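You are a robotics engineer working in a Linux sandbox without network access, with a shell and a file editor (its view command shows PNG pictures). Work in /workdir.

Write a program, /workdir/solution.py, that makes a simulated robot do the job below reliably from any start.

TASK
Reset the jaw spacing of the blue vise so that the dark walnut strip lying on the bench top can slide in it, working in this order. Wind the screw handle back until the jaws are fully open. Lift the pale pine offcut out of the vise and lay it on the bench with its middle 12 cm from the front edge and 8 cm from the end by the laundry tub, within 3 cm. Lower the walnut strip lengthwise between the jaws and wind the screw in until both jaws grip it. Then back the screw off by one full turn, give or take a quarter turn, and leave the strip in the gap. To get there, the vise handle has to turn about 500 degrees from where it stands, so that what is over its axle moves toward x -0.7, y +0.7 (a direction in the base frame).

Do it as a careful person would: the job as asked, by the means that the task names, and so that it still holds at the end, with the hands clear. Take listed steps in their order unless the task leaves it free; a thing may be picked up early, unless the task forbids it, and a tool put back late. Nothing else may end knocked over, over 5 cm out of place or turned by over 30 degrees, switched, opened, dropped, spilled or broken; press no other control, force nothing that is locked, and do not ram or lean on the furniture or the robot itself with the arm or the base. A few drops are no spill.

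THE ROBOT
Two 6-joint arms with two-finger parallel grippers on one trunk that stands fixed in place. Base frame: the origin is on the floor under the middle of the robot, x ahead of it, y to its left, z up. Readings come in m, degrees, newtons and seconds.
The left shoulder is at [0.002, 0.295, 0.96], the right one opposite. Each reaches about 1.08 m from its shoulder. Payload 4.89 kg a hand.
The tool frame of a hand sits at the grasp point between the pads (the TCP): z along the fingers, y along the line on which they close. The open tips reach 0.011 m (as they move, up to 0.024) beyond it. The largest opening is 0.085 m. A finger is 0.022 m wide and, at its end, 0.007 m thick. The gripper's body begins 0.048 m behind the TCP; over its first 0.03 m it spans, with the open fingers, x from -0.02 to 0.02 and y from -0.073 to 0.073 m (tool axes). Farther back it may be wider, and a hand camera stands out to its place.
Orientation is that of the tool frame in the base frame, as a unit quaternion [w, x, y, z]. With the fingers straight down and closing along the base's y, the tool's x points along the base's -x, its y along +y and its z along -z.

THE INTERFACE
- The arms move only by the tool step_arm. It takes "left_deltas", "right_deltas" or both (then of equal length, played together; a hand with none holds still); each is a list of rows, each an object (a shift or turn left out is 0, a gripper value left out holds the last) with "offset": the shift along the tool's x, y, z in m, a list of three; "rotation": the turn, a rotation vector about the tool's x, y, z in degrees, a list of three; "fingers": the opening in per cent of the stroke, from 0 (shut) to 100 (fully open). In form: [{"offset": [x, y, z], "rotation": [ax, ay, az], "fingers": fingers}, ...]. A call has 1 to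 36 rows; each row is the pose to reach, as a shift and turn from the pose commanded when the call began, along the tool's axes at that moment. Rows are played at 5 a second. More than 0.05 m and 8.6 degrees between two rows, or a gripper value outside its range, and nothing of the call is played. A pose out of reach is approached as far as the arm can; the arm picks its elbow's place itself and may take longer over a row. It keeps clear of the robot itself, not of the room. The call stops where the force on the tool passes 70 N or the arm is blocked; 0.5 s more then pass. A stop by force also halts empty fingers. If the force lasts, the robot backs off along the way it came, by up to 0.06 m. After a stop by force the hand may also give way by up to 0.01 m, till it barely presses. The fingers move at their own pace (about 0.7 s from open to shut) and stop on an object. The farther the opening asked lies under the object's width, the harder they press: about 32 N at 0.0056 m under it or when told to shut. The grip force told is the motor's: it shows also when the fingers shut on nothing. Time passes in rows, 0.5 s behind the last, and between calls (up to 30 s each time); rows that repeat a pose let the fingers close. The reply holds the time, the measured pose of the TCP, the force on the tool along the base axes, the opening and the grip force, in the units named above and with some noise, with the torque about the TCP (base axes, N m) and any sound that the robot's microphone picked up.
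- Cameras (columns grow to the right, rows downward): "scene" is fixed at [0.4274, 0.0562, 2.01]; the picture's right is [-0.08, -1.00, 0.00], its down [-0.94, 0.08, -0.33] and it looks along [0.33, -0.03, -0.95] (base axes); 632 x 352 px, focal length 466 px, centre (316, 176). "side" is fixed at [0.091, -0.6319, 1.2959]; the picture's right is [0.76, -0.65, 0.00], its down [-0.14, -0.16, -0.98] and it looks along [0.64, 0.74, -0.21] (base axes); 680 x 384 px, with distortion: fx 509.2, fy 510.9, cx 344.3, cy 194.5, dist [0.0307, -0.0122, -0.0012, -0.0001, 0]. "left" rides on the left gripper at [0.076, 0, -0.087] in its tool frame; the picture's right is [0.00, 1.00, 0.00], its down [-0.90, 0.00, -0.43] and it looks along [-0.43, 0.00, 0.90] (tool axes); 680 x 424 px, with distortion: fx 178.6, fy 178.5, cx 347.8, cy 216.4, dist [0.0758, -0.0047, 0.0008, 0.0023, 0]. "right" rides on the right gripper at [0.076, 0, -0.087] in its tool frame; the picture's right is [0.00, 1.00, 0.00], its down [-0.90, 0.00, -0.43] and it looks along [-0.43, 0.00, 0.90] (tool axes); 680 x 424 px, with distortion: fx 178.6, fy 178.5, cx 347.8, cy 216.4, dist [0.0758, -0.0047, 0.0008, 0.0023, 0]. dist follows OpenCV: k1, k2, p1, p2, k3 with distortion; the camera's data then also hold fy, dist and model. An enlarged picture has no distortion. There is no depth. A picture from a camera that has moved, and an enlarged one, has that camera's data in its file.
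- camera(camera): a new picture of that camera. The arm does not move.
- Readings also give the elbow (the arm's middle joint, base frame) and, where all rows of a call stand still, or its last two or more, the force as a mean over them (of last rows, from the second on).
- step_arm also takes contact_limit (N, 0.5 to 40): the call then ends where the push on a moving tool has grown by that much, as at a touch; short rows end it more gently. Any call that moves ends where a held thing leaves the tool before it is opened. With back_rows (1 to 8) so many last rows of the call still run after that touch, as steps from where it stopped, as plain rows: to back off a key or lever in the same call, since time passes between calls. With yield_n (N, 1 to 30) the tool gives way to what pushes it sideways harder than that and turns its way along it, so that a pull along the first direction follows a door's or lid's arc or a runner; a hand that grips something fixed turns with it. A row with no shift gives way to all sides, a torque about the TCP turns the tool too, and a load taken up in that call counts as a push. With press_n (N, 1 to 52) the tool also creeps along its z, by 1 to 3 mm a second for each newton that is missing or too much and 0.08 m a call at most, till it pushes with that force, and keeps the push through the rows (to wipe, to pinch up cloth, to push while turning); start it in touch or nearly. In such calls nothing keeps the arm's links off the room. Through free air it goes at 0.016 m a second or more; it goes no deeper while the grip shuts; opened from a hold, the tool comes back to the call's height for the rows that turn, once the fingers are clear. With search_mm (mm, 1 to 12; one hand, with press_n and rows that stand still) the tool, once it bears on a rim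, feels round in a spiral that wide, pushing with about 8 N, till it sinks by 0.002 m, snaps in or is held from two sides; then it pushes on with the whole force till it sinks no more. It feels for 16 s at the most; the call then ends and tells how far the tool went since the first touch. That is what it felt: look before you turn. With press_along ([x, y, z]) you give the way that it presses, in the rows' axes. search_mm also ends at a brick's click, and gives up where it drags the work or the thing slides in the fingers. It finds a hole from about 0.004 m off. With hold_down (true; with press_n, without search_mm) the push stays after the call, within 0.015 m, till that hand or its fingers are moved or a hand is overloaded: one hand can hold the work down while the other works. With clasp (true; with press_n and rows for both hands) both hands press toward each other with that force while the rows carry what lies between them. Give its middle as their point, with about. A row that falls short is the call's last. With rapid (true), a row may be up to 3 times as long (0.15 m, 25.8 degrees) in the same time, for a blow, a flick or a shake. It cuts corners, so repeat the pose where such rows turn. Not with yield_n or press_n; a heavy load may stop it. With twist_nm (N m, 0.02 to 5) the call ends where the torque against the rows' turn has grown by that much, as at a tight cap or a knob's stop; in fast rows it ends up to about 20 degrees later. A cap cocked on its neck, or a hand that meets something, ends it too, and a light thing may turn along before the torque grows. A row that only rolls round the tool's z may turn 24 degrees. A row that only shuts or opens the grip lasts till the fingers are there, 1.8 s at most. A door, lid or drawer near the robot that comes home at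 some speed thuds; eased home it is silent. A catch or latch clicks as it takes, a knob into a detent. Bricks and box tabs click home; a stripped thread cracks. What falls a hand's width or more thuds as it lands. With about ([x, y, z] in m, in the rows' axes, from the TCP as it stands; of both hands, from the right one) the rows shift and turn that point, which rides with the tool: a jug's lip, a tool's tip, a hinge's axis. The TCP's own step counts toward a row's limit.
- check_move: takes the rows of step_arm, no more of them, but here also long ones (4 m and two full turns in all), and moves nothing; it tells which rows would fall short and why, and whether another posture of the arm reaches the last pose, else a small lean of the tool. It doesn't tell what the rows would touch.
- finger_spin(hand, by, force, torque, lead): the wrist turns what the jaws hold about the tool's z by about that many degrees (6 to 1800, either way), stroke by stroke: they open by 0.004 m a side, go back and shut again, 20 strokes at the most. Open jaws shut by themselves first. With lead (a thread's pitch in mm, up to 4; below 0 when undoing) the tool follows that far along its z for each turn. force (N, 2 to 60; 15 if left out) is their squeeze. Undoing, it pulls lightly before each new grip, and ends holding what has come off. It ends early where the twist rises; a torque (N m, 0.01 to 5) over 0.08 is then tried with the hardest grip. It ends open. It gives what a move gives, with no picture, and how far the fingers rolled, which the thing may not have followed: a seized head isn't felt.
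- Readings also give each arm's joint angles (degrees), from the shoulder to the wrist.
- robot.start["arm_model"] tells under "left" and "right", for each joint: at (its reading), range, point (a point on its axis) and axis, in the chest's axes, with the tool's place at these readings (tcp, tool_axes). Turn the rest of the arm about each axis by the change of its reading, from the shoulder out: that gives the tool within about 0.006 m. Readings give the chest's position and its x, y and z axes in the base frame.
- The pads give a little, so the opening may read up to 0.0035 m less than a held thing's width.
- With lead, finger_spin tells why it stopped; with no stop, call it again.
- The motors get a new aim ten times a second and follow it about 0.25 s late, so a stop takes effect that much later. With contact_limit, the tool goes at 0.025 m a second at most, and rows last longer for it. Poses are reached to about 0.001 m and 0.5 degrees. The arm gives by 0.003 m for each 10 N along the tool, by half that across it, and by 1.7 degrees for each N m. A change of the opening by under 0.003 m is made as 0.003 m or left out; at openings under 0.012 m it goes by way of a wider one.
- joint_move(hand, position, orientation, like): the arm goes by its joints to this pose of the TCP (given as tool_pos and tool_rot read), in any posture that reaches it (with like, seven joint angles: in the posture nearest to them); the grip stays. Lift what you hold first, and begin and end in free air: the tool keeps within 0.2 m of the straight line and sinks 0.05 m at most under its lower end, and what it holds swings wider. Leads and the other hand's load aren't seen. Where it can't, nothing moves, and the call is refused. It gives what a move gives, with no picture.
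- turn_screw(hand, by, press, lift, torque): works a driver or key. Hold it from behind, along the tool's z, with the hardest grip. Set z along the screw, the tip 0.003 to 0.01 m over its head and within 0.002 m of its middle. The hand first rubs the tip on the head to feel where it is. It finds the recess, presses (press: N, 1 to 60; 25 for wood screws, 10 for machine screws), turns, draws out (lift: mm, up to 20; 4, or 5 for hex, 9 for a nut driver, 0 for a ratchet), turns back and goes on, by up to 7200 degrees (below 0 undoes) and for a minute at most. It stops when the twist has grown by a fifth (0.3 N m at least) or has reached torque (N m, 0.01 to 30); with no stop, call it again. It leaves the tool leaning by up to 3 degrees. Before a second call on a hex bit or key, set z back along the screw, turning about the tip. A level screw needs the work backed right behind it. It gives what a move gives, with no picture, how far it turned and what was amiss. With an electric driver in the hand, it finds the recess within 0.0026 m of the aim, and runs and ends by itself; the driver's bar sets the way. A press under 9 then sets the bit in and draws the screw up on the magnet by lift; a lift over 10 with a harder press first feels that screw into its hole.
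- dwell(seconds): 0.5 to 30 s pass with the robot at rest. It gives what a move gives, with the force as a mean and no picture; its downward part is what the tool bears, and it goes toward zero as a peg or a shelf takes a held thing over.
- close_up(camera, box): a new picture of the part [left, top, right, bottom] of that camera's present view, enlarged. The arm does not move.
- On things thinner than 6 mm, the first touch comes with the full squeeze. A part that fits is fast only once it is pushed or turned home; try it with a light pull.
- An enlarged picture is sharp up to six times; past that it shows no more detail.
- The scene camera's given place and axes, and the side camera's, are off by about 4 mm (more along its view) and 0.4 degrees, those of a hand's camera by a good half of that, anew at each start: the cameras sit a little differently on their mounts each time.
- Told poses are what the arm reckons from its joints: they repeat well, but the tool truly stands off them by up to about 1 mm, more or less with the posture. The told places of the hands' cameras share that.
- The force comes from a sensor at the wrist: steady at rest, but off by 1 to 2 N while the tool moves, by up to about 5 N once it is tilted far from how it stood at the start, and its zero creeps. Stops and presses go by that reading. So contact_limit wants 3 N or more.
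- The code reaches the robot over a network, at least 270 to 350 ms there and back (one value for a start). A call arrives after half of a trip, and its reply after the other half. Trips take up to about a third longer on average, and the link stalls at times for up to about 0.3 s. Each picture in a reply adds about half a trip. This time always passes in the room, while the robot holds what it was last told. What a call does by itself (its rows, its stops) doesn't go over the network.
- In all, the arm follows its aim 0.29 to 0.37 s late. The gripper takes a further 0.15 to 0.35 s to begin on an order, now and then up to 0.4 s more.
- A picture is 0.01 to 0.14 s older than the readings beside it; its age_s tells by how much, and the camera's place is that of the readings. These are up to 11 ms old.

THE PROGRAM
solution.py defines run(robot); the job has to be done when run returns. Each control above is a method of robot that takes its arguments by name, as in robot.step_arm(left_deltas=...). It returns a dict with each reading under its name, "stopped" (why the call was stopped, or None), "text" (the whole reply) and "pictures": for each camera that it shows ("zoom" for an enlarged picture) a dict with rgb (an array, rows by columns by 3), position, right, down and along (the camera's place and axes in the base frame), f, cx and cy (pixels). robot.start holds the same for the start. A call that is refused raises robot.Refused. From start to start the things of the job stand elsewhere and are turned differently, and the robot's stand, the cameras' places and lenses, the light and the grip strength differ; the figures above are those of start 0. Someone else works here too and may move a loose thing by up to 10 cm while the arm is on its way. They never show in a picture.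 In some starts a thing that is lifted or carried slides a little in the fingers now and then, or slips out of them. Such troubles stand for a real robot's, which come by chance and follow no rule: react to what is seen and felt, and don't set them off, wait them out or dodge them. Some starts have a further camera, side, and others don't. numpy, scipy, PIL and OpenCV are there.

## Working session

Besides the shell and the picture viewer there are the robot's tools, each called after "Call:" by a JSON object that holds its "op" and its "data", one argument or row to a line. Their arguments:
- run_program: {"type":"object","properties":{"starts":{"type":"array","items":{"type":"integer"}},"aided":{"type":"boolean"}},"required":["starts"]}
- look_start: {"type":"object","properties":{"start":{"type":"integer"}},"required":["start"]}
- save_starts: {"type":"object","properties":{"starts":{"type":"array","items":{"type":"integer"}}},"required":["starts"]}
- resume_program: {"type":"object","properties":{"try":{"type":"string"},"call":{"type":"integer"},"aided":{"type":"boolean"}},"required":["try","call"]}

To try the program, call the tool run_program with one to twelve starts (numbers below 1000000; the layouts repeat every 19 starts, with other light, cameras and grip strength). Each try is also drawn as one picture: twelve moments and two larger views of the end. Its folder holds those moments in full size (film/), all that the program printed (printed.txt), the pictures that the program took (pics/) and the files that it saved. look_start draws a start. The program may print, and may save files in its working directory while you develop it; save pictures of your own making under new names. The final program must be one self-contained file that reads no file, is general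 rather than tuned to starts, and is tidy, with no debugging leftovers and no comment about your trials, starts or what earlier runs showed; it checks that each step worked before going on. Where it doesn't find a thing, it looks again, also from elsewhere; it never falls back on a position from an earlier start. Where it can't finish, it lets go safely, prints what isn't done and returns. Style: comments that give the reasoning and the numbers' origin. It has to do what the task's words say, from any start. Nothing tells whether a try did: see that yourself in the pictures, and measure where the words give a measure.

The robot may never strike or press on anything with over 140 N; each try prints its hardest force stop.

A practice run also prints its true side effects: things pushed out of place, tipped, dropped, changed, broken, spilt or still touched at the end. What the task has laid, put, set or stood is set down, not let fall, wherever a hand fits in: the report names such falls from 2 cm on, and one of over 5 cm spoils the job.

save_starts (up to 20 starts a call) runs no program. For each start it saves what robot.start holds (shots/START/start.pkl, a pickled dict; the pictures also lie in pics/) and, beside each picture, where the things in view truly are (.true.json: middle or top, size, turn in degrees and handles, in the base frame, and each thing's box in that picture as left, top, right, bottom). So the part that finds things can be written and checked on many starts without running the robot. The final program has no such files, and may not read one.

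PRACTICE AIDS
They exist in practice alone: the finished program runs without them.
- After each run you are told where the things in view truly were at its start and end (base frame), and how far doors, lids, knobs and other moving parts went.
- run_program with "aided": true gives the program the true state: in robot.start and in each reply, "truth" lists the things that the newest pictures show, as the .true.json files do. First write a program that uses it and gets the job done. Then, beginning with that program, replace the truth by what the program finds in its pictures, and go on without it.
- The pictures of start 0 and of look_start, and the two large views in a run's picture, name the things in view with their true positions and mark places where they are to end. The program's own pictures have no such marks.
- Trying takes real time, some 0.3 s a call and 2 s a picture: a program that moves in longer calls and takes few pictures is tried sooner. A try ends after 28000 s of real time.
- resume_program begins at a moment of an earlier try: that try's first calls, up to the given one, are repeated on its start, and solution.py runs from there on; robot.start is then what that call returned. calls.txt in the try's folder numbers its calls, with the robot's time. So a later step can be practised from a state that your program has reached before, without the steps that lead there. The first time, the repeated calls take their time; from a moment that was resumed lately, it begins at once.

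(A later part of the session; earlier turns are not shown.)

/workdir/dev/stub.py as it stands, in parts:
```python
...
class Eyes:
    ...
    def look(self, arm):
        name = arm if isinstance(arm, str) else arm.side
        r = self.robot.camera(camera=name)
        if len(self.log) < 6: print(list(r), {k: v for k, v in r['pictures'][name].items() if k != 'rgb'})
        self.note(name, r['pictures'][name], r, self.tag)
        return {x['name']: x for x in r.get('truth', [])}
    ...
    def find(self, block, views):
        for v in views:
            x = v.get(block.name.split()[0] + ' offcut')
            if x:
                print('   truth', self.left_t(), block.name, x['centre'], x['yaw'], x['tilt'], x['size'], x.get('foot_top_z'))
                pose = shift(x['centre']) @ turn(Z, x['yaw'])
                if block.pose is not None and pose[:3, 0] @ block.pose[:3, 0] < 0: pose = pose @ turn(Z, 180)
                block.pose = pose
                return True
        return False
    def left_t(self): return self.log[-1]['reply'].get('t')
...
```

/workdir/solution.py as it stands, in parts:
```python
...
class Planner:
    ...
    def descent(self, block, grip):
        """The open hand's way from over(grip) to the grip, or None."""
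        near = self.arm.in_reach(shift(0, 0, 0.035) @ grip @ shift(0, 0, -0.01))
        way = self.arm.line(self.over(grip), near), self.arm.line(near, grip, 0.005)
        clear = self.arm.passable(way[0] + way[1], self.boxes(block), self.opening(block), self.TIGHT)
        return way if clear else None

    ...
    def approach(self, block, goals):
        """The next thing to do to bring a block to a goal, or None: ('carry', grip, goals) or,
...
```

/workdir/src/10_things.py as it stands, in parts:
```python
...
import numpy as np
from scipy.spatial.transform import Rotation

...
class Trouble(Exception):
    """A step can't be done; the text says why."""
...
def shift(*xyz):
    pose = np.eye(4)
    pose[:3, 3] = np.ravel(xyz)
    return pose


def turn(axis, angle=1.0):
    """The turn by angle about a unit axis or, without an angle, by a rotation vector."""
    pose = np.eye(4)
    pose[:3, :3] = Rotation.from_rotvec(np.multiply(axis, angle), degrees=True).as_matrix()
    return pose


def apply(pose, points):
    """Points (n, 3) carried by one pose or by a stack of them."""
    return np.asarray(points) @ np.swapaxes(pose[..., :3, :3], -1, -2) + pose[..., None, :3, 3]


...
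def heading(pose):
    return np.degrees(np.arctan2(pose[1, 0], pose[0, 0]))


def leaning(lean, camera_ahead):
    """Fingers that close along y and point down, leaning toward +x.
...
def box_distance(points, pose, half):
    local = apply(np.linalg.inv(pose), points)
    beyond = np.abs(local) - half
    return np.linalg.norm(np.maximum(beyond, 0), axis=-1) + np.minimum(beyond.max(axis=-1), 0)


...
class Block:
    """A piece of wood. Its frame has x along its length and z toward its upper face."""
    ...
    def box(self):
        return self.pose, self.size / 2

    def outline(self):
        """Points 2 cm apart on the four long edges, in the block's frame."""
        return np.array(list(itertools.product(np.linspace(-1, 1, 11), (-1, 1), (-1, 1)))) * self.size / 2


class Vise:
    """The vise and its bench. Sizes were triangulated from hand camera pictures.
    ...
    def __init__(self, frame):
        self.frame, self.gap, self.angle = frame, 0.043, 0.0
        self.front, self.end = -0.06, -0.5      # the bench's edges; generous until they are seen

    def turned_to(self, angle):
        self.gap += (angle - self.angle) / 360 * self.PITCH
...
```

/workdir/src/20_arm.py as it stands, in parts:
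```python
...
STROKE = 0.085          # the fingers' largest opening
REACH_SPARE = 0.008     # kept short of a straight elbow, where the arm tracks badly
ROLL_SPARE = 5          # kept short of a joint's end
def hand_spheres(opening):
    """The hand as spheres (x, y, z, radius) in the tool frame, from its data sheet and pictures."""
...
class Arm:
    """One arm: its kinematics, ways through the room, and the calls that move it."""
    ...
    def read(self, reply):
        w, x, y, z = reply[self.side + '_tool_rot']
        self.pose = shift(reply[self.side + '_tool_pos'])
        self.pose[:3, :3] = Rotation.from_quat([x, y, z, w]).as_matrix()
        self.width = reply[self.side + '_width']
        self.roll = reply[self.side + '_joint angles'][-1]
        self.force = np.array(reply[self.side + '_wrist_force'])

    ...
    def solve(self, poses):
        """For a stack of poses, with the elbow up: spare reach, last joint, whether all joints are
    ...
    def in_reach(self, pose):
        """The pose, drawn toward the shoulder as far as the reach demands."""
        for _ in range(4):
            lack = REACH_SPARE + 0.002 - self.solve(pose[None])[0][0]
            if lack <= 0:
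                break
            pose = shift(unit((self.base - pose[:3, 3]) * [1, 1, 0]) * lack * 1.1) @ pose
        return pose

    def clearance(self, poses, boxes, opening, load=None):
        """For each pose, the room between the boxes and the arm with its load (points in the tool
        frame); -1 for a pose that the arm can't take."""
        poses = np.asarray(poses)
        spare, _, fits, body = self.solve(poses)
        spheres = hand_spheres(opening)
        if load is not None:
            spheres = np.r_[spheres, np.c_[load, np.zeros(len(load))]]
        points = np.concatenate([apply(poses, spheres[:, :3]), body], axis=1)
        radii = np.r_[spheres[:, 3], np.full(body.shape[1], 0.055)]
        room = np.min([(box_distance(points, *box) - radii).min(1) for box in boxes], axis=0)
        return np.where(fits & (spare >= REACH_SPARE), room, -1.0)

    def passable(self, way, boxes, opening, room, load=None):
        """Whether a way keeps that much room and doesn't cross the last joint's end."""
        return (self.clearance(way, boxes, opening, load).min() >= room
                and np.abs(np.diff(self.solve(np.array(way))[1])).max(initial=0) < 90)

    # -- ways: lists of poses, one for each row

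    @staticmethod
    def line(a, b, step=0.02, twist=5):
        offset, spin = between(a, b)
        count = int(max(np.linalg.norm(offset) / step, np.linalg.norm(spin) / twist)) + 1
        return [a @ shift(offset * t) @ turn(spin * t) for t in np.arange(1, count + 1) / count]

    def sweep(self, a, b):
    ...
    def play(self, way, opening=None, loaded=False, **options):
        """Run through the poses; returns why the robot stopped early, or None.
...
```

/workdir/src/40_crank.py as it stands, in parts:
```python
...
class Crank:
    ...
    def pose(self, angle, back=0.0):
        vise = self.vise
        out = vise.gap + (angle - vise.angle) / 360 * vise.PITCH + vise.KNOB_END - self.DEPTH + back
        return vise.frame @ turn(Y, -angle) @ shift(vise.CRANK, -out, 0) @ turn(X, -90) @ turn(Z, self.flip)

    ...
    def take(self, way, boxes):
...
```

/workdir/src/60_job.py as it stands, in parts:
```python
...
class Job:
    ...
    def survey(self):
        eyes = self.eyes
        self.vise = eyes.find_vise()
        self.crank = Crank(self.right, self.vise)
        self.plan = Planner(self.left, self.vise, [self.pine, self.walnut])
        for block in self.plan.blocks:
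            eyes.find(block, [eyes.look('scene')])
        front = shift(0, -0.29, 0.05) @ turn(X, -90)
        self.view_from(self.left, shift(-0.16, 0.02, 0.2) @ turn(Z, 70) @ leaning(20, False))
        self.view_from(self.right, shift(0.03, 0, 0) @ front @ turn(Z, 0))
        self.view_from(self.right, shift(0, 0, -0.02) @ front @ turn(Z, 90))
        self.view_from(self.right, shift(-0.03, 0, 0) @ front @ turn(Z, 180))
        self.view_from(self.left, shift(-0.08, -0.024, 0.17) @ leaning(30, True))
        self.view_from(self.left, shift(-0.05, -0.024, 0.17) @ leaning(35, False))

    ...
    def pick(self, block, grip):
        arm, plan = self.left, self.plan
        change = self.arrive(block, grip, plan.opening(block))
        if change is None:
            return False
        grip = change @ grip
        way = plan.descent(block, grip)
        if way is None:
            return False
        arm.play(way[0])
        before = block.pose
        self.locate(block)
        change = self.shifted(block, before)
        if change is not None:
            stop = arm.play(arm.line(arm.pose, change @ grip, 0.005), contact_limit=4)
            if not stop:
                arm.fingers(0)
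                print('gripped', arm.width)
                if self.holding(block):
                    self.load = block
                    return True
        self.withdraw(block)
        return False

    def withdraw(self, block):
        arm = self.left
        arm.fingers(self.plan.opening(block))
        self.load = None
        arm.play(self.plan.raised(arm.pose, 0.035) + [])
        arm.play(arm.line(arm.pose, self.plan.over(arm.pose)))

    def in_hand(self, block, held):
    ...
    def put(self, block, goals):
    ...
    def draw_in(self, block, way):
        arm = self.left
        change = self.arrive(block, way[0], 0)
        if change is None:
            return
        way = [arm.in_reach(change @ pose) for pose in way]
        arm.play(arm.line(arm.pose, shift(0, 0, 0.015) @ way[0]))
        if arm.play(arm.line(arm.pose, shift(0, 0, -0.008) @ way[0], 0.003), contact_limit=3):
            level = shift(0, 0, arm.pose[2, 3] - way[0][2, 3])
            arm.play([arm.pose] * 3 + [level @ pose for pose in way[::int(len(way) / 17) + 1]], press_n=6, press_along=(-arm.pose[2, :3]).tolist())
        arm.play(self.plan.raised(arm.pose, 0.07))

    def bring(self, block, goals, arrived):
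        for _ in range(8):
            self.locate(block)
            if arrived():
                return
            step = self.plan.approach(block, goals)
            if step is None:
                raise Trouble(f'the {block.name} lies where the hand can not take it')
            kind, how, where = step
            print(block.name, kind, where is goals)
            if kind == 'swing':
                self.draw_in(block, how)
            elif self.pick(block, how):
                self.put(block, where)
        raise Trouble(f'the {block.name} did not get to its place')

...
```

View /workdir/runs/014_start1/film.png

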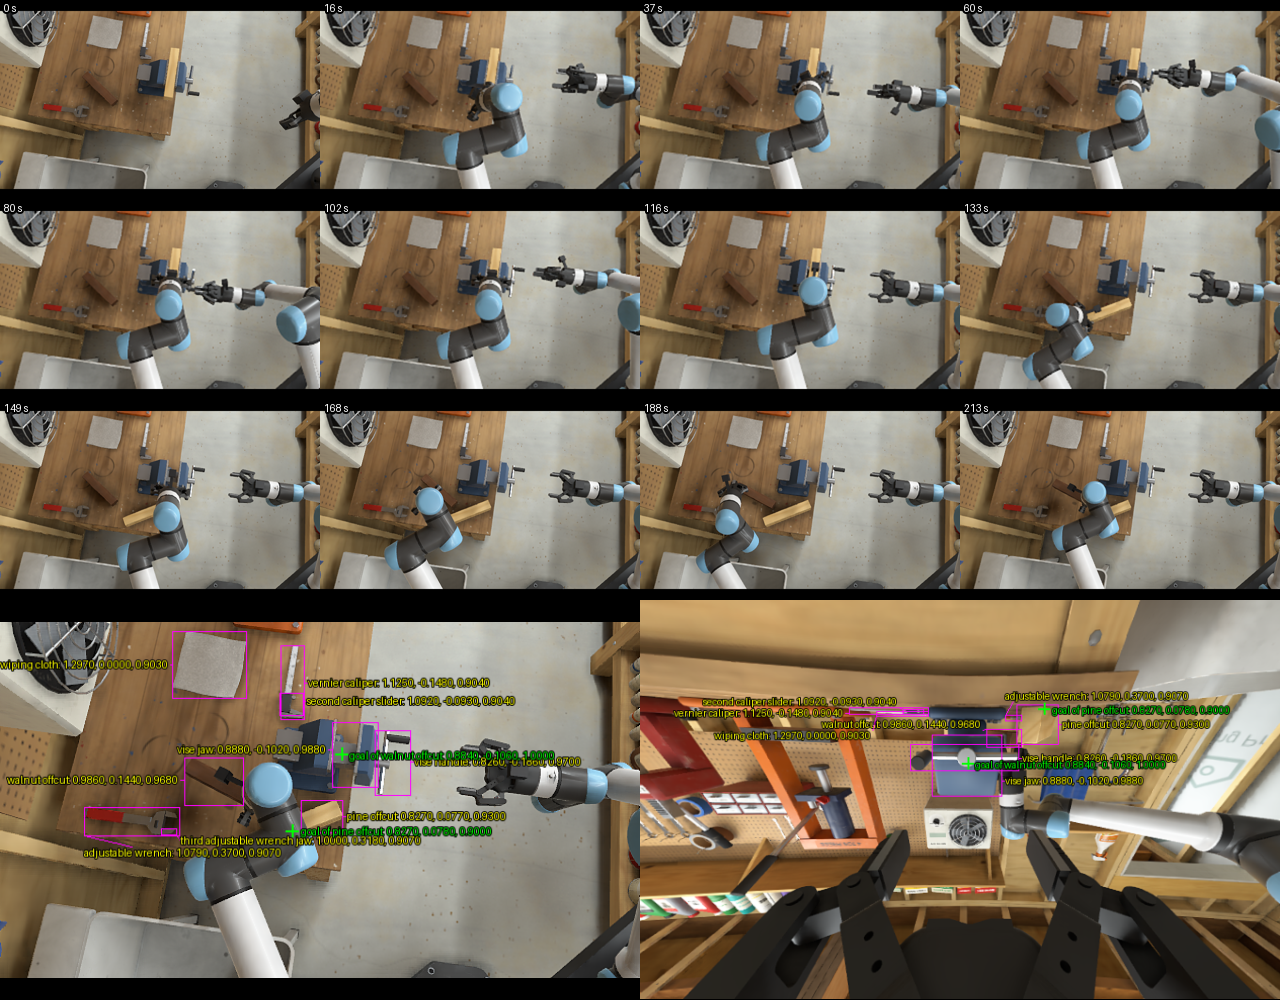

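```bash
cd /workdir; python3 - <<'E'
s=open('src/20_arm.py').read()
a=s.index('    def clearance(self'); b=s.index('    # -- ways: lists')
s=s[:a]+'''    def clearance(self, poses, boxes, opening):
        """For each pose, the room between the boxes and the arm; -1 for a pose that it can't take."""
        poses = np.asarray(poses)
        spare, _, fits, body = self.solve(poses)
        spheres = hand_spheres(opening)
        able = fits & (spare >= REACH_SPARE)
        points = np.concatenate([apply(poses[able], spheres[:, :3]), body[able]], axis=1)
        radii = np.r_[spheres[:, 3], np.full(body.shape[1], 0.055)]
        room = np.full(len(poses), -1.0)
        room[able] = np.min([(box_distance(points, *box) - radii).min(1) for box in boxes], axis=0)
        return room

    def steady(self, way):
        """Whether a way keeps off the last joint's end, where the wrist would have to spin round."""
        return np.abs(np.diff(self.solve(np.array(way))[1])).max(initial=0) < 90

'''+s[b:]
open('src/20_arm.py','w').write(s)
s=open('src/10_things.py').read()
s=s.replace('''    local = apply(np.linalg.inv(pose), points)
    beyond = np.abs(local) - half
''','''    beyond = np.abs((points - pose[:3, 3]) @ pose[:3, :3]) - half
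''')
s=s.replace('''        self.front, self.end = -0.06, -0.5      # the bench's edges; generous until they are seen
''','''        self.front, self.end = -0.06, -0.5      # the bench's edges; generous until they are seen
        self.clutter = []                       # boxes round the tools that lie on the bench
''')
s=s.replace("from scipy.spatial.transform import Rotation","from scipy.spatial.transform import Rotation")
open('src/10_things.py','w').write(s)
E
cat > src/50_plan.py <<'E'

# ---------------------------------------------------------------- planning for the left hand

class Planner:
    """Finds grips and ways for the wood.

    The jaws hide the middle of a block in the vise, so there it is held by one end. The bench lies
    at the edge of the arm's reach, so the hand has to lean outward; it leans along the block, which
    keeps the pads flat on its sides.

    margin is asked for on top of the least room and reach. A plan made with a margin still holds
    without it when the next look shows things a little differently.
    """
    SIDE_ROOM = 0.012       # between each open pad and the wood
    TIGHT = 0.002           # least room at a grip, where all places are freshly measured
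    LOOSE = 0.018           # least room under way

    def __init__(self, arm, vise, blocks, margin):
        self.arm, self.vise, self.blocks, self.margin = arm, vise, blocks, margin

    def boxes(self, without=None):
        """Everything solid, the bench first."""
        others = [block.box() for block in self.blocks if block is not without and block.pose is not None]
        return self.vise.boxes() + self.vise.clutter + others

    def opening(self, block):
        return min(block.size[1] + 2 * self.SIDE_ROOM, STROKE)

    def room(self, poses, block, opening):
        """The hand's room at each pose, less the margin. The bench top is left out of that as long as
        the hand is clear of it, since the fingertips come near it at every grip."""
        bench, *rest = self.boxes(block)
        poses = np.asarray(poses)
        room = np.full(len(poses), -1.0)
        able = self.arm.solve(poses)[0] >= REACH_SPARE + self.margin
        able[able] = self.arm.clearance(poses[able], [bench], opening) >= min(self.margin, 0) + 0.002
        room[able] = self.arm.clearance(poses[able], rest, opening) - self.margin
        return room

    def load_room(self, poses, block, held):
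        points = apply(np.asarray(poses) @ held, block.outline())
        return np.min([box_distance(points, *box).min(1) for box in self.boxes(block)], axis=0)

    def passable(self, way, block, opening, room):
        return self.room(way, block, opening).min() >= room and self.arm.steady(way)

    @staticmethod
    def holds(block):
        """The tool poses in the block's frame that are worth trying, and how good each is by itself.

        A hold nearer the middle has less to bear against the block's weight, and an upright hand has
        more lean left to make up for a slip.
        """
        length, _, height = block.size
        # The TCP stays 29 mm or more over the block's foot, so that the tips miss what it lies on.
        level = max(height / 2 - 0.022, 0.029 - height / 2)
        insets = (0.014, 0.02, 0.028, 0.036, 0.055, 0.075, 0.1, 0.125, 0.15)
        hands = [(leaning(lean, ahead), lean) for lean in range(10, 66, 5) for ahead in (False, True)]
        spots = [(turn(Z, end) @ shift(inset - length / 2, 0, level), min(inset, length - inset))
                 for end in (0, 180) for inset in insets]
        poses = [spot @ hand for spot, _ in spots for hand, _ in hands]
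        worth = [0.3 * min(inset, 0.036) + 0.02 * inset - 2e-5 * lean for _, inset in spots for _, lean in hands]
        return np.array(poses), np.array(worth)

    def ease(self, tools, block, opening):
        """How well the hand fits at each pose: room and spare reach, up to what is ample."""
        room = self.room(tools, block, opening)
        ease = np.minimum(room, 0.01) + 0.3 * np.minimum(self.arm.solve(tools)[0], 0.03)
        return np.where(room >= self.TIGHT, ease, -np.inf)

    def over(self, grip):
        """The pose from which a grip is looked at and gone to."""
        return self.arm.in_reach(shift(0, 0, 0.07) @ grip @ shift(0, 0, -0.03))

    def near(self, grip):
        """The last pose on the way to a grip at which the tips are still above the wood."""
        return self.arm.in_reach(shift(0, 0, 0.045) @ grip @ shift(0, 0, -0.005))

    def can_descend(self, block, grip):
        way = self.arm.line(self.over(grip), self.near(grip)) + self.arm.line(self.near(grip), grip, 0.008)
        return self.passable([self.over(grip)] + way, block, self.opening(block), self.TIGHT)

    def raised(self, tool, rise):
        """The way straight up, bent toward the shoulder where the reach runs out."""
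        return [self.arm.in_reach(p) for p in self.arm.line(tool, shift(0, 0, rise) @ tool, 0.015)]

    def carry(self, block, tool, held, goal):
        """The way that takes a block, held at the pose held in the tool frame, from the tool pose to
        straight over its goal, as low as is clear: (way up, way across), or None."""
        arm, width = self.arm, block.size[1]
        end = goal @ np.linalg.inv(held)
        if self.room([end], block, self.opening(block))[0] < self.TIGHT:        # room to let go
            return None
        # The block goes down straight from where it is clear of whatever stands beside its goal.
        shaft = np.array([shift(0, 0, rise) @ end for rise in np.arange(0.005, 0.22, 0.01)])
        hand, load = self.room(shaft, block, width), self.load_room(shaft, block, held)
        clear = (np.minimum(hand, load) >= self.LOOSE + 0.002) & (np.arange(len(shaft)) >= 3)
        top = np.argmax(clear)
        if not clear[top] or min(hand[:top].min(), load[:top].min()) < 0 or not arm.steady(shaft[:top + 1]):
            return None
        above = shaft[top]
        for height in np.arange(above[2, 3], above[2, 3] + 0.18, 0.015):
            up = self.raised(tool, max(height - tool[2, 3], 0))
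            down = self.raised(above, max(up[-1][2, 3] - above[2, 3], 0))[::-1]
            across = [arm.in_reach(p) for p in arm.line(up[-1], down[0])] + down[1:] + [above]
            # The way up starts in touch, so it only must not go deeper into anything.
            start = min(self.load_room([tool], block, held)[0], 0) - 0.002
            if (self.passable(up + across, block, width, min(self.room([tool], block, width)[0], 0))
                    and self.load_room(up, block, held).min() >= start
                    and min(self.room(across, block, width).min(),
                            self.load_room(across, block, held).min()) >= self.LOOSE):
                return up, across
        return None

    def delivery(self, block, tool, held, goals):
        """The first goal that the held block can be taken to, either end first, and the way there."""
        for goal in goals:
            for end in (goal, goal @ turn(Z, 180)):
                way = self.carry(block, tool, held, end)
                if way:
                    return end, way
        return None

    def transfer(self, block, pose, goals):
        """The best grip that takes the block from pose to one of the goals, and that goal; or None."""
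        holds, worth = self.holds(block)
        opening = self.opening(block)
        worth = worth + self.ease(pose @ holds, block, opening)
        holds, worth = holds[worth > -1], worth[worth > -1]
        if not len(holds):
            return None
        ends = [goal @ turn(Z, half) for goal in goals for half in (0, 180)]
        # Goals come in the order of preference.
        table = np.array([worth + self.ease(end @ holds, block, opening) - 0.001 * (i // 2)
                          for i, end in enumerate(ends)])
        for best in np.argsort(-table, axis=None)[:24]:
            i, j = np.unravel_index(best, table.shape)
            grip = pose @ holds[j]
            if (table[i, j] > -1 and self.can_descend(block, grip)
                    and self.carry(block, grip, np.linalg.inv(holds[j]), ends[i])):
                return grip, ends[i]
        return None

    def lying(self, block, x, y, angle):
        """The block's pose on the bench at a place and heading in the vise's frame."""
        return self.vise.frame @ shift(x, y, self.vise.BENCH + block.size[2] / 2) @ turn(Z, angle)

    def has_room(self, block, pose, room):
        """Whether the block could lie there: on the bench and that far from everything else."""
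        points = apply(pose, block.outline())
        x, y, _ = apply(np.linalg.inv(self.vise.frame), points).T
        if x.min() < self.vise.end - 0.02 or y.min() < self.vise.front - 0.02:      # an end may stand over
            return False
        return all(box_distance(points, *box).min() >= room for box in self.boxes(block)[1:])

    def waysides(self, block, pose):
        """Free places on the bench, those nearest to a pose first."""
        local = self.vise.local(pose)
        steps = np.arange(-0.18, 0.181, 0.03)
        moves = sorted(itertools.product(steps, steps, range(-75, 91, 15)),
                       key=lambda m: np.hypot(m[0], m[1]) + abs(m[2]) * 0.001)
        for dx, dy, twist in moves:
            place = self.lying(block, local[0, 3] + dx, local[1, 3] + dy, heading(local) + twist)
            if self.has_room(block, place, 0.02):
                yield place

    def relay(self, block, pose, goals):
        """Where no one grip suits both ends: a grip, and a wayside at which to change it; or None."""
        if self.ease(pose @ self.holds(block)[0], block, self.opening(block)).max() < -1:
            return None
        # The block comes to lie at the wayside only about as meant, hence the wider margin.
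        later = Planner(self.arm, self.vise, self.blocks, self.margin + 0.004)
        useful = (place for place in self.waysides(block, pose) if later.transfer(block, place, goals))
        for place in itertools.islice(useful, 40):
            found = self.transfer(block, pose, [place])
            if found:
                return found
        return None

    def swing(self, block, pose, goals):
        """For a block that lies across the arm's line too far out for any grip: the least turn that
        brings it in reach. The shut fingertips press on one end and draw it in, while the other end
        stays about where it is. Returns the tool's poses, or None."""
        length, _, height = block.size
        options = []
        for end, way_round in itertools.product((0, 180), (1, -1)):
            frame = pose @ turn(Z, end)                     # its +x end is the one that is moved
            pivot = frame @ shift(-0.55 * length, 0, 0)     # friction at the tips puts it past the end
            spot = apply(frame, [[length / 2 - 0.02, 0, height / 2]])
            swings = [pivot @ turn(Z, way_round * by) @ np.linalg.inv(pivot) for by in np.arange(0, 80, 2.5)]
            free = list(itertools.takewhile(lambda s: self.has_room(block, s @ frame, 0.004), swings[3:]))
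            options += [(count, swings, spot) for count in range(7, len(free) + 2, 2)]
        for onward in (self.transfer, self.relay):
            for count, swings, spot in sorted(options, key=lambda option: option[0]):
                way = self.pressing(block, apply(np.array(swings[:count]), spot)[:, 0])
                # Tried 5 degrees short, since the turn only comes out about as meant.
                if way and onward(block, swings[count - 3] @ pose, goals):
                    return way
        return None

    def pressing(self, block, path):
        """Tool poses, all turned alike, that keep the shut tips on a path of points; or None."""
        out = path[0] - self.arm.base
        for lean, skew, ahead in itertools.product(range(30, 66, 5), (-10, -20, 0, 10), (True, False)):
            # What touches is the tips' lower edge: 24 mm past the TCP and half a finger's width aside.
            hand = (turn(Z, np.degrees(np.arctan2(out[1], out[0])) + skew) @ leaning(lean, ahead)
                    @ shift(0.011 if ahead else -0.011, 0, -0.024))
            way = [shift(point) @ hand for point in path]
            if self.passable(way, block, 0, self.TIGHT) and self.passable(
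                    [self.over(way[0]), way[0], way[-1], self.over(way[-1])], block, 0, self.TIGHT):
                return way
        return None
E
python3 - <<'E'
s=open('/workdir/src/20_arm.py').read()
s=s.replace("lack = REACH_SPARE + 0.002 - self.solve(pose[None])[0][0]","lack = REACH_SPARE + 0.009 - self.solve(pose[None])[0][0]      # more than any plan's margin")
s=s.replace("REACH_SPARE = 0.008 ","REACH_SPARE = 0.006 ")
open('/workdir/src/20_arm.py','w').write(s)
E
cat > dev/plantest.py <<'E'
import pickle,json,time,sys
exec(''.join(open('/workdir/src/'+f).read() for f in('10_things.py','20_arm.py','40_crank.py','50_plan.py')))
class R: pass
def goals_w(vise,w): return [vise.frame@shift(dx,-vise.gap/2,vise.FLOOR+w.size[2]/2) for dx in(0,-0.004,-0.008,-0.012)]
def desc(pl,g,pose):
    z=g[:3,2]; sp,roll,_,_=pl.arm.solve(g[None])
    return 'dir %.0f lean %.0f roll %.0f spare %.3f x %.3f'%(np.degrees(np.arctan2(z[1],z[0])),np.degrees(np.arccos(-z[2])),roll[0],sp[0],np.linalg.solve(pose,g)[0,3])
rng=np.random.default_rng(1); N=int(sys.argv[1])
for i in map(int,sys.argv[2:]):
    r=R(); r.start=pickle.load(open(f'/workdir/shots/{i}/start.pkl','rb'))
    T={x['name']:x for x in json.load(open(f'/workdir/shots/{i}/pics/000_scene.true.json'))['things']}
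    arm=Arm(r,'left'); piv=np.array(T['vise handle']['pivot'])
    vise=Vise(shift(piv)@turn(Z,-45)@shift(0,0.1053,0)); vise.gap=0.0484; vise.front=0.52-0.5734; vise.end=0.45-(piv[0]-piv[1])*.7071
    pine=Block('pine',(0.22,0.038,0.06)); w=Block('walnut',(0.2,0.038,0.038))
    p0=shift(T['pine offcut']['centre'])@turn(Z,-45)@shift(0,-0.008,0); w0=w.pose=shift(T['walnut offcut']['centre'])@turn(Z,T['walnut offcut']['yaw'])
    pls=[Planner(arm,vise,[pine,w],m) for m in(0.003,0)]; pl=pls[0]; G=goals_w(vise,w)
    pine.pose=p0; gp=[pl.lying(pine,vise.end+0.08,vise.front+0.12,120)]
    g=pl.transfer(pine,pine.pose,gp); print(i,'pine '+(desc(pl,g[0],p0) if g is not None else 'NONE')); pine.pose=gp[0]
    for k in range(N):
        t=time.time()
        while k:
            a=rng.uniform(0,6.28); d=rng.uniform(0.04,0.1); w.pose=shift(d*np.cos(a),d*np.sin(a),0)@w0@turn(Z,rng.uniform(-15,15))
            if pl.has_room(w,w.pose,0.008): break
        L=vise.local(w.pose); s='   u %.3f v %.3f h %.0f R %.3f'%(L[0,3]+.7,L[1,3]+.5734,heading(L)%180,np.linalg.norm((w.pose[:3,3]-arm.base)[:2]))
        for name in('transfer','relay','swing'):
            for p in pls:
                a=getattr(p,name)(w,w.pose,G)
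                if a: break
            if a: break
        if not a: s+=' | NONE'
        elif name=='swing': s+=' | swing m%.3f '%p.margin+desc(pl,a[0],w.pose)+' by %.0f'%((len(a)-1)*2.5)
        else: s+=' | %s m%.3f '%(name,p.margin)+desc(pl,a[0],w.pose)+' to %s'%np.round(vise.local(a[1])[:2,3],3)
        print(s,'%.1fs'%(time.time()-t),flush=True)
E
timeout 550 python3 dev/plantest.py 1 $(seq 0 18)
```

```text
0 pine dir -45 lean 15 roll 157 spare 0.034 x -0.082
   u 0.611 v 0.887 h 104 R 1.024 | swing m0.003 dir -27 lean 30 roll 162 spare 0.018 x 0.080 by 20 0.3s
1 pine dir -45 lean 15 roll 157 spare 0.034 x -0.082
   u 0.618 v 0.880 h 55 R 1.026 | transfer m0.000 dir 10 lean 20 roll 18 spare 0.031 x -0.086 to [ 0.    -0.024] 7.2s
2 pine dir -45 lean 15 roll 157 spare 0.034 x -0.082
   u 0.653 v 0.800 h 0 R 1.017 | transfer m0.003 dir -45 lean 20 roll 141 spare 0.035 x 0.086 to [ 0.    -0.024] 0.1s
3 pine dir -45 lean 15 roll 157 spare 0.034 x -0.082
   u 0.606 v 0.885 h 19 R 1.019 | transfer m0.003 dir -26 lean 20 roll 157 spare 0.036 x -0.072 to [-0.012 -0.024] 0.1s
4 pine dir -45 lean 15 roll 157 spare 0.034 x -0.082
   u 0.649 v 0.884 h 112 R 1.055 | swing m0.003 dir -38 lean 45 roll 155 spare 0.018 x 0.078 by 30 0.9s
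5 pine dir -45 lean 15 roll 157 spare 0.034 x -0.082
   u 0.583 v 0.879 h 96 R 0.996 | swing m0.003 dir -26 lean 30 roll 162 spare 0.056 x 0.081 by 15 4.5s
6 pine dir -45 lean 15 roll 157 spare 0.034 x -0.082
   u 0.624 v 0.860 h 31 R 1.021 | transfer m0.003 dir -14 lean 15 roll -8 spare 0.032 x 0.086 to [ 0.    -0.024] 0.0s
7 pine dir -45 lean 15 roll 157 spare 0.034 x -0.082
   u 0.644 v 0.811 h 2 R 1.015 | transfer m0.003 dir -43 lean 20 roll 142 spare 0.039 x -0.086 to [ 0.    -0.024] 0.0s
8 pine dir -45 lean 15 roll 157 spare 0.034 x -0.082
   u 0.566 v 0.883 h 176 R 0.985 | transfer m0.003 dir -49 lean 15 roll 129 spare 0.032 x -0.086 to [ 0.    -0.024] 0.1s
9 pine dir -45 lean 15 roll 157 spare 0.034 x -0.082
   u 0.642 v 0.861 h 158 R 1.037 | transfer m0.003 dir -67 lean 65 roll 120 spare 0.030 x -0.080 to [-0.012 -0.024] 0.0s
10 pine dir -45 lean 15 roll 157 spare 0.034 x -0.082
   u 0.625 v 0.904 h 63 R 1.045 | relay m0.003 dir 18 lean 45 roll 21 spare 0.034 x -0.045 to [-0.075  0.33 ] 12.5s
11 pine dir -45 lean 15 roll 157 spare 0.034 x -0.082
   u 0.612 v 0.905 h 2 R 1.035 | transfer m0.003 dir -43 lean 30 roll 137 spare 0.038 x 0.080 to [-0.008 -0.024] 0.0s
12 pine dir -45 lean 15 roll 157 spare 0.034 x -0.082
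   u 0.570 v 0.875 h 45 R 0.983 | transfer m0.003 dir 0 lean 15 roll 5 spare 0.065 x -0.086 to [ 0.    -0.024] 0.1s
13 pine dir -45 lean 15 roll -23 spare 0.035 x -0.090
   u 0.644 v 0.838 h 160 R 1.028 | transfer m0.003 dir -65 lean 45 roll 117 spare 0.034 x -0.086 to [-0.004 -0.024] 0.0s
14 pine dir -45 lean 25 roll 159 spare 0.038 x -0.090
   u 0.608 v 0.830 h 8 R 1.036 | transfer m0.003 dir -37 lean 25 roll 149 spare 0.039 x -0.080 to [-0.008 -0.024] 0.1s
15 pine dir -45 lean 15 roll 157 spare 0.034 x -0.082
   u 0.622 v 0.850 h 136 R 1.015 | swing m0.003 dir -20 lean 30 roll 162 spare 0.023 x 0.081 by 15 0.1s
16 pine dir -45 lean 15 roll 157 spare 0.034 x -0.082
   u 0.627 v 0.800 h 0 R 0.995 | transfer m0.003 dir -45 lean 15 roll 140 spare 0.038 x 0.086 to [ 0.    -0.024] 0.1s
17 pine dir -45 lean 15 roll 157 spare 0.034 x -0.082
   u 0.598 v 0.864 h 36 R 1.001 | transfer m0.003 dir -9 lean 15 roll -4 spare 0.051 x 0.086 to [ 0.    -0.024] 0.1s
18 pine dir -45 lean 15 roll 157 spare 0.034 x -0.082
   u 0.635 v 0.800 h 176 R 1.002 | transfer m0.003 dir -49 lean 20 roll -44 spare 0.032 x 0.072 to [-0.012 -0.024] 0.0s
```

```bash
cd /workdir; cat > dev/diag.py <<'E'
import sys; sys.argv=['x','0']+sys.argv[1:]
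exec(open('/workdir/dev/plantest.py').read())
block=w; pose=w.pose; self=pl; goals=G
holds, worth = self.holds(block); opening = self.opening(block)
worth = worth + self.ease(pose @ holds, block, opening)
holds, worth = holds[worth > -1], worth[worth > -1]
ends = [goal @ turn(Z, half) for goal in goals for half in (0, 180)]
table = np.array([worth + self.ease(end @ holds, block, opening) - 0.001 * (i // 2) for i, end in enumerate(ends)])
for best in np.argsort(-table, axis=None)[:12]:
    i, j = np.unravel_index(best, table.shape); grip = pose @ holds[j]
    print(i,desc(pl,grip,pose),round(table[i,j],4),self.can_descend(block, grip),bool(self.carry(block, grip, np.linalg.inv(holds[j]), ends[i])))
    held=np.linalg.inv(holds[j]); end=ends[i]@holds[j]
    shaft = np.array([shift(0, 0, rise) @ end for rise in np.arange(0.005, 0.12, 0.01)])
    print('   ',np.round(self.room(shaft, block, .038),3),np.round(self.load_room(shaft, block, held),3),np.round(arm.solve(shaft)[1][[0,-1]]))
E
python3 dev/diag.py 1
```

```text
1 pine dir -45 lean 15 roll 157 spare 0.034 x -0.082
0 dir 10 lean 20 roll -162 spare 0.031 x -0.086 0.0421 True False
    [0.011 0.011 0.011 0.011 0.014 0.021 0.03  0.039 0.048 0.057 0.067 0.076] [0.005 0.005 0.005 0.005 0.005 0.009 0.018 0.027 0.037 0.047 0.057 0.067] [157. 157.]
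4 dir 10 lean 25 roll -163 spare 0.043 x -0.080 0.0419 True False
    [0.011 0.011 0.011 0.012 0.016 0.023 0.031 0.04  0.049 0.058 0.067 0.076] [0.005 0.005 0.005 0.005 0.005 0.009 0.018 0.027 0.037 0.047 0.057 0.067] [157. 157.]
4 dir 10 lean 30 roll -163 spare 0.059 x -0.080 0.0418 True False
    [0.01  0.01  0.01  0.011 0.016 0.023 0.032 0.041 0.049 0.058 0.067 0.076] [0.005 0.005 0.005 0.005 0.005 0.009 0.018 0.027 0.037 0.047 0.057 0.067] [157. 157.]
0 dir 10 lean 25 roll -162 spare 0.048 x -0.086 0.0414 True False
    [0.009 0.009 0.009 0.01  0.014 0.021 0.03  0.039 0.048 0.057 0.066 0.076] [0.005 0.005 0.005 0.005 0.005 0.009 0.018 0.027 0.037 0.047 0.057 0.067] [157. 157.]
2 dir 10 lean 20 roll -162 spare 0.031 x -0.086 0.0411 True False
    [0.015 0.015 0.015 0.015 0.018 0.024 0.032 0.04  0.049 0.059 0.068 0.078] [0.005 0.005 0.005 0.005 0.005 0.009 0.018 0.027 0.037 0.047 0.057 0.067] [157. 157.]
2 dir 10 lean 25 roll -162 spare 0.048 x -0.086 0.041 True False
    [0.013 0.013 0.013 0.014 0.017 0.024 0.032 0.041 0.05  0.059 0.068 0.077] [0.005 0.005 0.005 0.005 0.005 0.009 0.018 0.027 0.037 0.047 0.057 0.067] [157. 157.]
6 dir 10 lean 25 roll -163 spare 0.043 x -0.080 0.0409 True False
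    [0.015 0.015 0.015 0.016 0.019 0.025 0.033 0.042 0.051 0.06  0.069 0.078] [0.005 0.005 0.005 0.005 0.005 0.009 0.018 0.027 0.037 0.047 0.057 0.067] [157. 157.]
6 dir 10 lean 25 roll -163 spare 0.036 x -0.072 0.0409 True False
    [0.007 0.007 0.007 0.008 0.012 0.02  0.029 0.039 0.047 0.056 0.065 0.075] [0.005 0.005 0.005 0.005 0.005 0.009 0.018 0.027 0.037 0.047 0.057 0.067] [157. 157.]
6 dir 10 lean 30 roll -163 spare 0.059 x -0.080 0.0408 True False
    [0.014 0.014 0.014 0.015 0.019 0.025 0.033 0.042 0.051 0.059 0.068 0.077] [0.005 0.005 0.005 0.005 0.005 0.009 0.018 0.027 0.037 0.047 0.057 0.067] [157. 157.]
4 dir 10 lean 20 roll -162 spare 0.026 x -0.080 0.0407 True False
    [0.013 0.013 0.013 0.013 0.016 0.022 0.031 0.039 0.049 0.058 0.068 0.077] [0.005 0.005 0.005 0.005 0.005 0.009 0.018 0.027 0.037 0.047 0.057 0.067] [157. 157.]
2 dir 10 lean 25 roll -163 spare 0.043 x -0.080 0.0403 True False
    [0.007 0.007 0.007 0.008 0.012 0.02  0.029 0.039 0.047 0.056 0.065 0.075] [0.005 0.005 0.005 0.005 0.005 0.009 0.018 0.027 0.037 0.047 0.057 0.067] [157. 157.]
2 dir 10 lean 20 roll -162 spare 0.026 x -0.080 0.0403 True False
    [0.009 0.009 0.009 0.009 0.013 0.02  0.029 0.038 0.047 0.057 0.066 0.075] [0.005 0.005 0.005 0.005 0.005 0.009 0.018 0.027 0.037 0.047 0.057 0.067] [157. 157.]
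```

```bash
cd /workdir; python3 - <<'E'
s=open('src/50_plan.py').read()
s=s.replace('''        # Goals come in the order of preference.
        table = np.array([worth + self.ease(end @ holds, block, opening) - 0.001 * (i // 2)
                          for i, end in enumerate(ends)])
''','''        table = np.array([worth + self.ease(end @ holds, block, opening) for end in ends])
        table -= 0.001 * (np.arange(len(ends)) // 2)[:, None]       # goals come in the order of preference
        rolls = np.array([self.arm.solve(p @ holds)[1] for p in [pose] + ends])
        table[np.abs(rolls[1:] - rolls[0]) > 180] = -np.inf         # the last joint's end lies between
''')
open('src/50_plan.py','w').write(s)
E
(timeout 570 python3 dev/plantest.py 5 $(seq 0 9) > /tmp/a.txt &  timeout 570 python3 dev/plantest.py 5 $(seq 10 18) > /tmp/b.txt; wait); cat /tmp/a.txt /tmp/b.txt | grep -v "transfer m0.003"
```

```text
0 pine dir -45 lean 15 roll 157 spare 0.034 x -0.082
   u 0.611 v 0.887 h 104 R 1.024 | swing m0.003 dir -27 lean 30 roll 162 spare 0.018 x 0.080 by 20 0.3s
   u 0.547 v 0.813 h 93 R 0.931 | relay m0.003 dir 48 lean 50 roll 50 spare 0.033 x -0.050 to [-0.153  0.24 ] 0.3s
   u 0.664 v 0.913 h 102 R 1.082 | swing m0.003 dir -27 lean 45 roll 165 spare 0.013 x 0.081 by 30 0.9s
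   u 0.673 v 0.868 h 105 R 1.067 | swing m0.003 dir -21 lean 60 roll 169 spare 0.011 x -0.078 by 45 2.1s
   u 0.660 v 0.956 h 105 R 1.103 | swing m0.003 dir -25 lean 55 roll 167 spare 0.013 x 0.081 by 35 1.3s
1 pine dir -45 lean 15 roll 157 spare 0.034 x -0.082
2 pine dir -45 lean 15 roll 157 spare 0.034 x -0.082
3 pine dir -45 lean 15 roll 157 spare 0.034 x -0.082
   u 0.559 v 0.832 h 27 R 0.951 | transfer m0.000 dir -18 lean 20 roll 166 spare 0.099 x -0.064 to [-0.012 -0.024] 0.1s
4 pine dir -45 lean 15 roll 157 spare 0.034 x -0.082
   u 0.649 v 0.884 h 112 R 1.055 | swing m0.003 dir -38 lean 45 roll 155 spare 0.018 x 0.078 by 30 0.9s
   u 0.693 v 0.857 h 121 R 1.079 | swing m0.003 dir -22 lean 55 roll 167 spare 0.014 x -0.082 by 35 1.4s
   u 0.631 v 0.925 h 123 R 1.062 | swing m0.003 dir -26 lean 50 roll 166 spare 0.020 x 0.077 by 35 1.2s
   u 0.741 v 0.876 h 111 R 1.131 | NONE 15.4s
   u 0.617 v 0.908 h 116 R 1.040 | swing m0.003 dir -26 lean 40 roll 164 spare 0.022 x 0.079 by 30 0.8s
5 pine dir -45 lean 15 roll 157 spare 0.034 x -0.082
   u 0.583 v 0.879 h 96 R 0.996 | swing m0.003 dir -26 lean 30 roll 162 spare 0.056 x 0.081 by 15 0.1s
   u 0.541 v 0.945 h 105 R 1.000 | swing m0.003 dir -22 lean 30 roll 162 spare 0.046 x 0.080 by 15 0.1s
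   u 0.625 v 0.905 h 95 R 1.045 | swing m0.003 dir -16 lean 30 roll -8 spare 0.009 x 0.081 by 15 0.2s
   u 0.648 v 0.887 h 99 R 1.056 | swing m0.003 dir -28 lean 35 roll 163 spare 0.011 x 0.081 by 25 0.6s
   u 0.631 v 0.944 h 109 R 1.072 | swing m0.003 dir -25 lean 45 roll 165 spare 0.017 x 0.080 by 30 0.9s
6 pine dir -45 lean 15 roll 157 spare 0.034 x -0.082
   u 0.712 v 0.832 h 36 R 1.085 | swing m0.003 dir -29 lean 35 roll 163 spare 0.032 x 0.084 by 15 0.1s
7 pine dir -45 lean 15 roll 157 spare 0.034 x -0.082
8 pine dir -45 lean 15 roll 157 spare 0.034 x -0.082
9 pine dir -45 lean 15 roll 157 spare 0.034 x -0.082
   u 0.647 v 0.913 h 152 R 1.069 | swing m0.003 dir -19 lean 40 roll 164 spare 0.023 x -0.084 by 15 0.2s
   u 0.713 v 0.910 h 167 R 1.124 | swing m0.003 dir -21 lean 50 roll 166 spare 0.016 x -0.089 by 15 0.3s
10 pine dir -45 lean 15 roll 157 spare 0.034 x -0.082
   u 0.687 v 0.885 h 64 R 1.088 | swing m0.003 dir -27 lean 35 roll 163 spare 0.015 x -0.083 by 15 0.3s
   u 0.674 v 0.973 h 64 R 1.124 | swing m0.003 dir -23 lean 45 roll 165 spare 0.015 x -0.087 by 15 0.3s
11 pine dir -45 lean 15 roll 157 spare 0.034 x -0.082
12 pine dir -45 lean 15 roll 157 spare 0.034 x -0.082
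13 pine dir -45 lean 15 roll -23 spare 0.035 x -0.090
14 pine dir -45 lean 25 roll 159 spare 0.038 x -0.090
15 pine dir -45 lean 15 roll 157 spare 0.034 x -0.082
   u 0.622 v 0.850 h 136 R 1.015 | swing m0.003 dir -20 lean 30 roll 162 spare 0.023 x 0.081 by 15 0.1s
   u 0.580 v 0.916 h 145 R 1.015 | swing m0.003 dir -16 lean 30 roll 162 spare 0.030 x 0.081 by 15 0.1s
   u 0.664 v 0.876 h 135 R 1.064 | swing m0.003 dir -20 lean 40 roll 164 spare 0.010 x 0.083 by 25 0.6s
   u 0.687 v 0.858 h 139 R 1.075 | swing m0.003 dir -22 lean 45 roll 165 spare 0.020 x 0.084 by 20 0.4s
   u 0.670 v 0.915 h 149 R 1.089 | swing m0.003 dir -19 lean 45 roll 165 spare 0.015 x 0.085 by 20 0.4s
16 pine dir -45 lean 15 roll 157 spare 0.034 x -0.082
   u 0.716 v 0.772 h 5 R 1.062 | transfer m0.000 dir -40 lean 30 roll 151 spare 0.036 x 0.086 to [ 0.    -0.024] 0.0s
17 pine dir -45 lean 15 roll 157 spare 0.034 x -0.082
18 pine dir -45 lean 15 roll 157 spare 0.034 x -0.082
```

```bash
cd /workdir; python3 - <<'E'
s=open('src/60_job.py').read()
s=s.replace("""        self.plan = Planner(self.left, self.vise, [self.pine, self.walnut])
""","""        self.wary, self.bold, self.plan = (Planner(self.left, self.vise, [self.pine, self.walnut], margin)
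                                           for margin in (0.003, 0.0, -0.002))
""")
s=s.replace("""        way = plan.descent(block, grip)
        if way is None:
            return False
        arm.play(way[0])
""","""        if not plan.can_descend(block, grip):
            return False
        arm.play(arm.line(arm.pose, plan.near(grip)))
""")
s=s.replace("""        arm.play(self.plan.raised(arm.pose, 0.035) + [])
        arm.play(arm.line(arm.pose, self.plan.over(arm.pose)))
""","""        near, over = self.plan.near(arm.pose), self.plan.over(arm.pose)
        arm.play(arm.line(arm.pose, near, 0.012) + arm.line(near, over))
""")
s=s.replace("for pose in way[::int(len(way) / 17) + 1]]","for pose in way]")
a=s.index("            step = self.plan.approach(block, goals)"); b=s.index("        raise Trouble(f'the {block.name} did not get")
s=s[:a]+'''            for method, planner in itertools.product((Planner.transfer, Planner.relay, Planner.swing), (self.wary, self.bold)):
                found = method(planner, block, block.pose, goals)
                if found:
                    break
            else:
                raise Trouble(f'the {block.name} lies where the hand can not take it')
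            print(block.name, method.__name__, planner.margin)
            if method is Planner.swing:
                self.draw_in(block, found)
            elif self.pick(block, found[0]):
                self.put(block, [found[1]] + goals)
'''+s[b:]
s=s.replace("""        for block in self.plan.blocks:
            eyes.find(block, [eyes.look('scene')])
""","""        scene = eyes.look('scene')
        for block in self.plan.blocks:
            eyes.find(block, [scene])
""")
open('src/60_job.py','w').write(s)
s=open('dev/stub.py').read()
s=s.replace("        if len(self.log) < 6: print(list(r), {k: v for k, v in r['pictures'][name].items() if k != 'rgb'})\n","")
s=s.replace("print('   truth', self.left_t(), block.name, x['centre'], x['yaw'], x['tilt'], x['size'], x.get('foot_top_z'))","print('   ', block.name[:4], x['centre'], x['yaw'], x['tilt'], x.get('foot_top_z'))")
open('dev/stub.py','w').write(s)
E
cat src/10_things.py src/20_arm.py dev/stub.py src/40_crank.py src/50_plan.py src/60_job.py > solution.py
```

```text
(no output)
```

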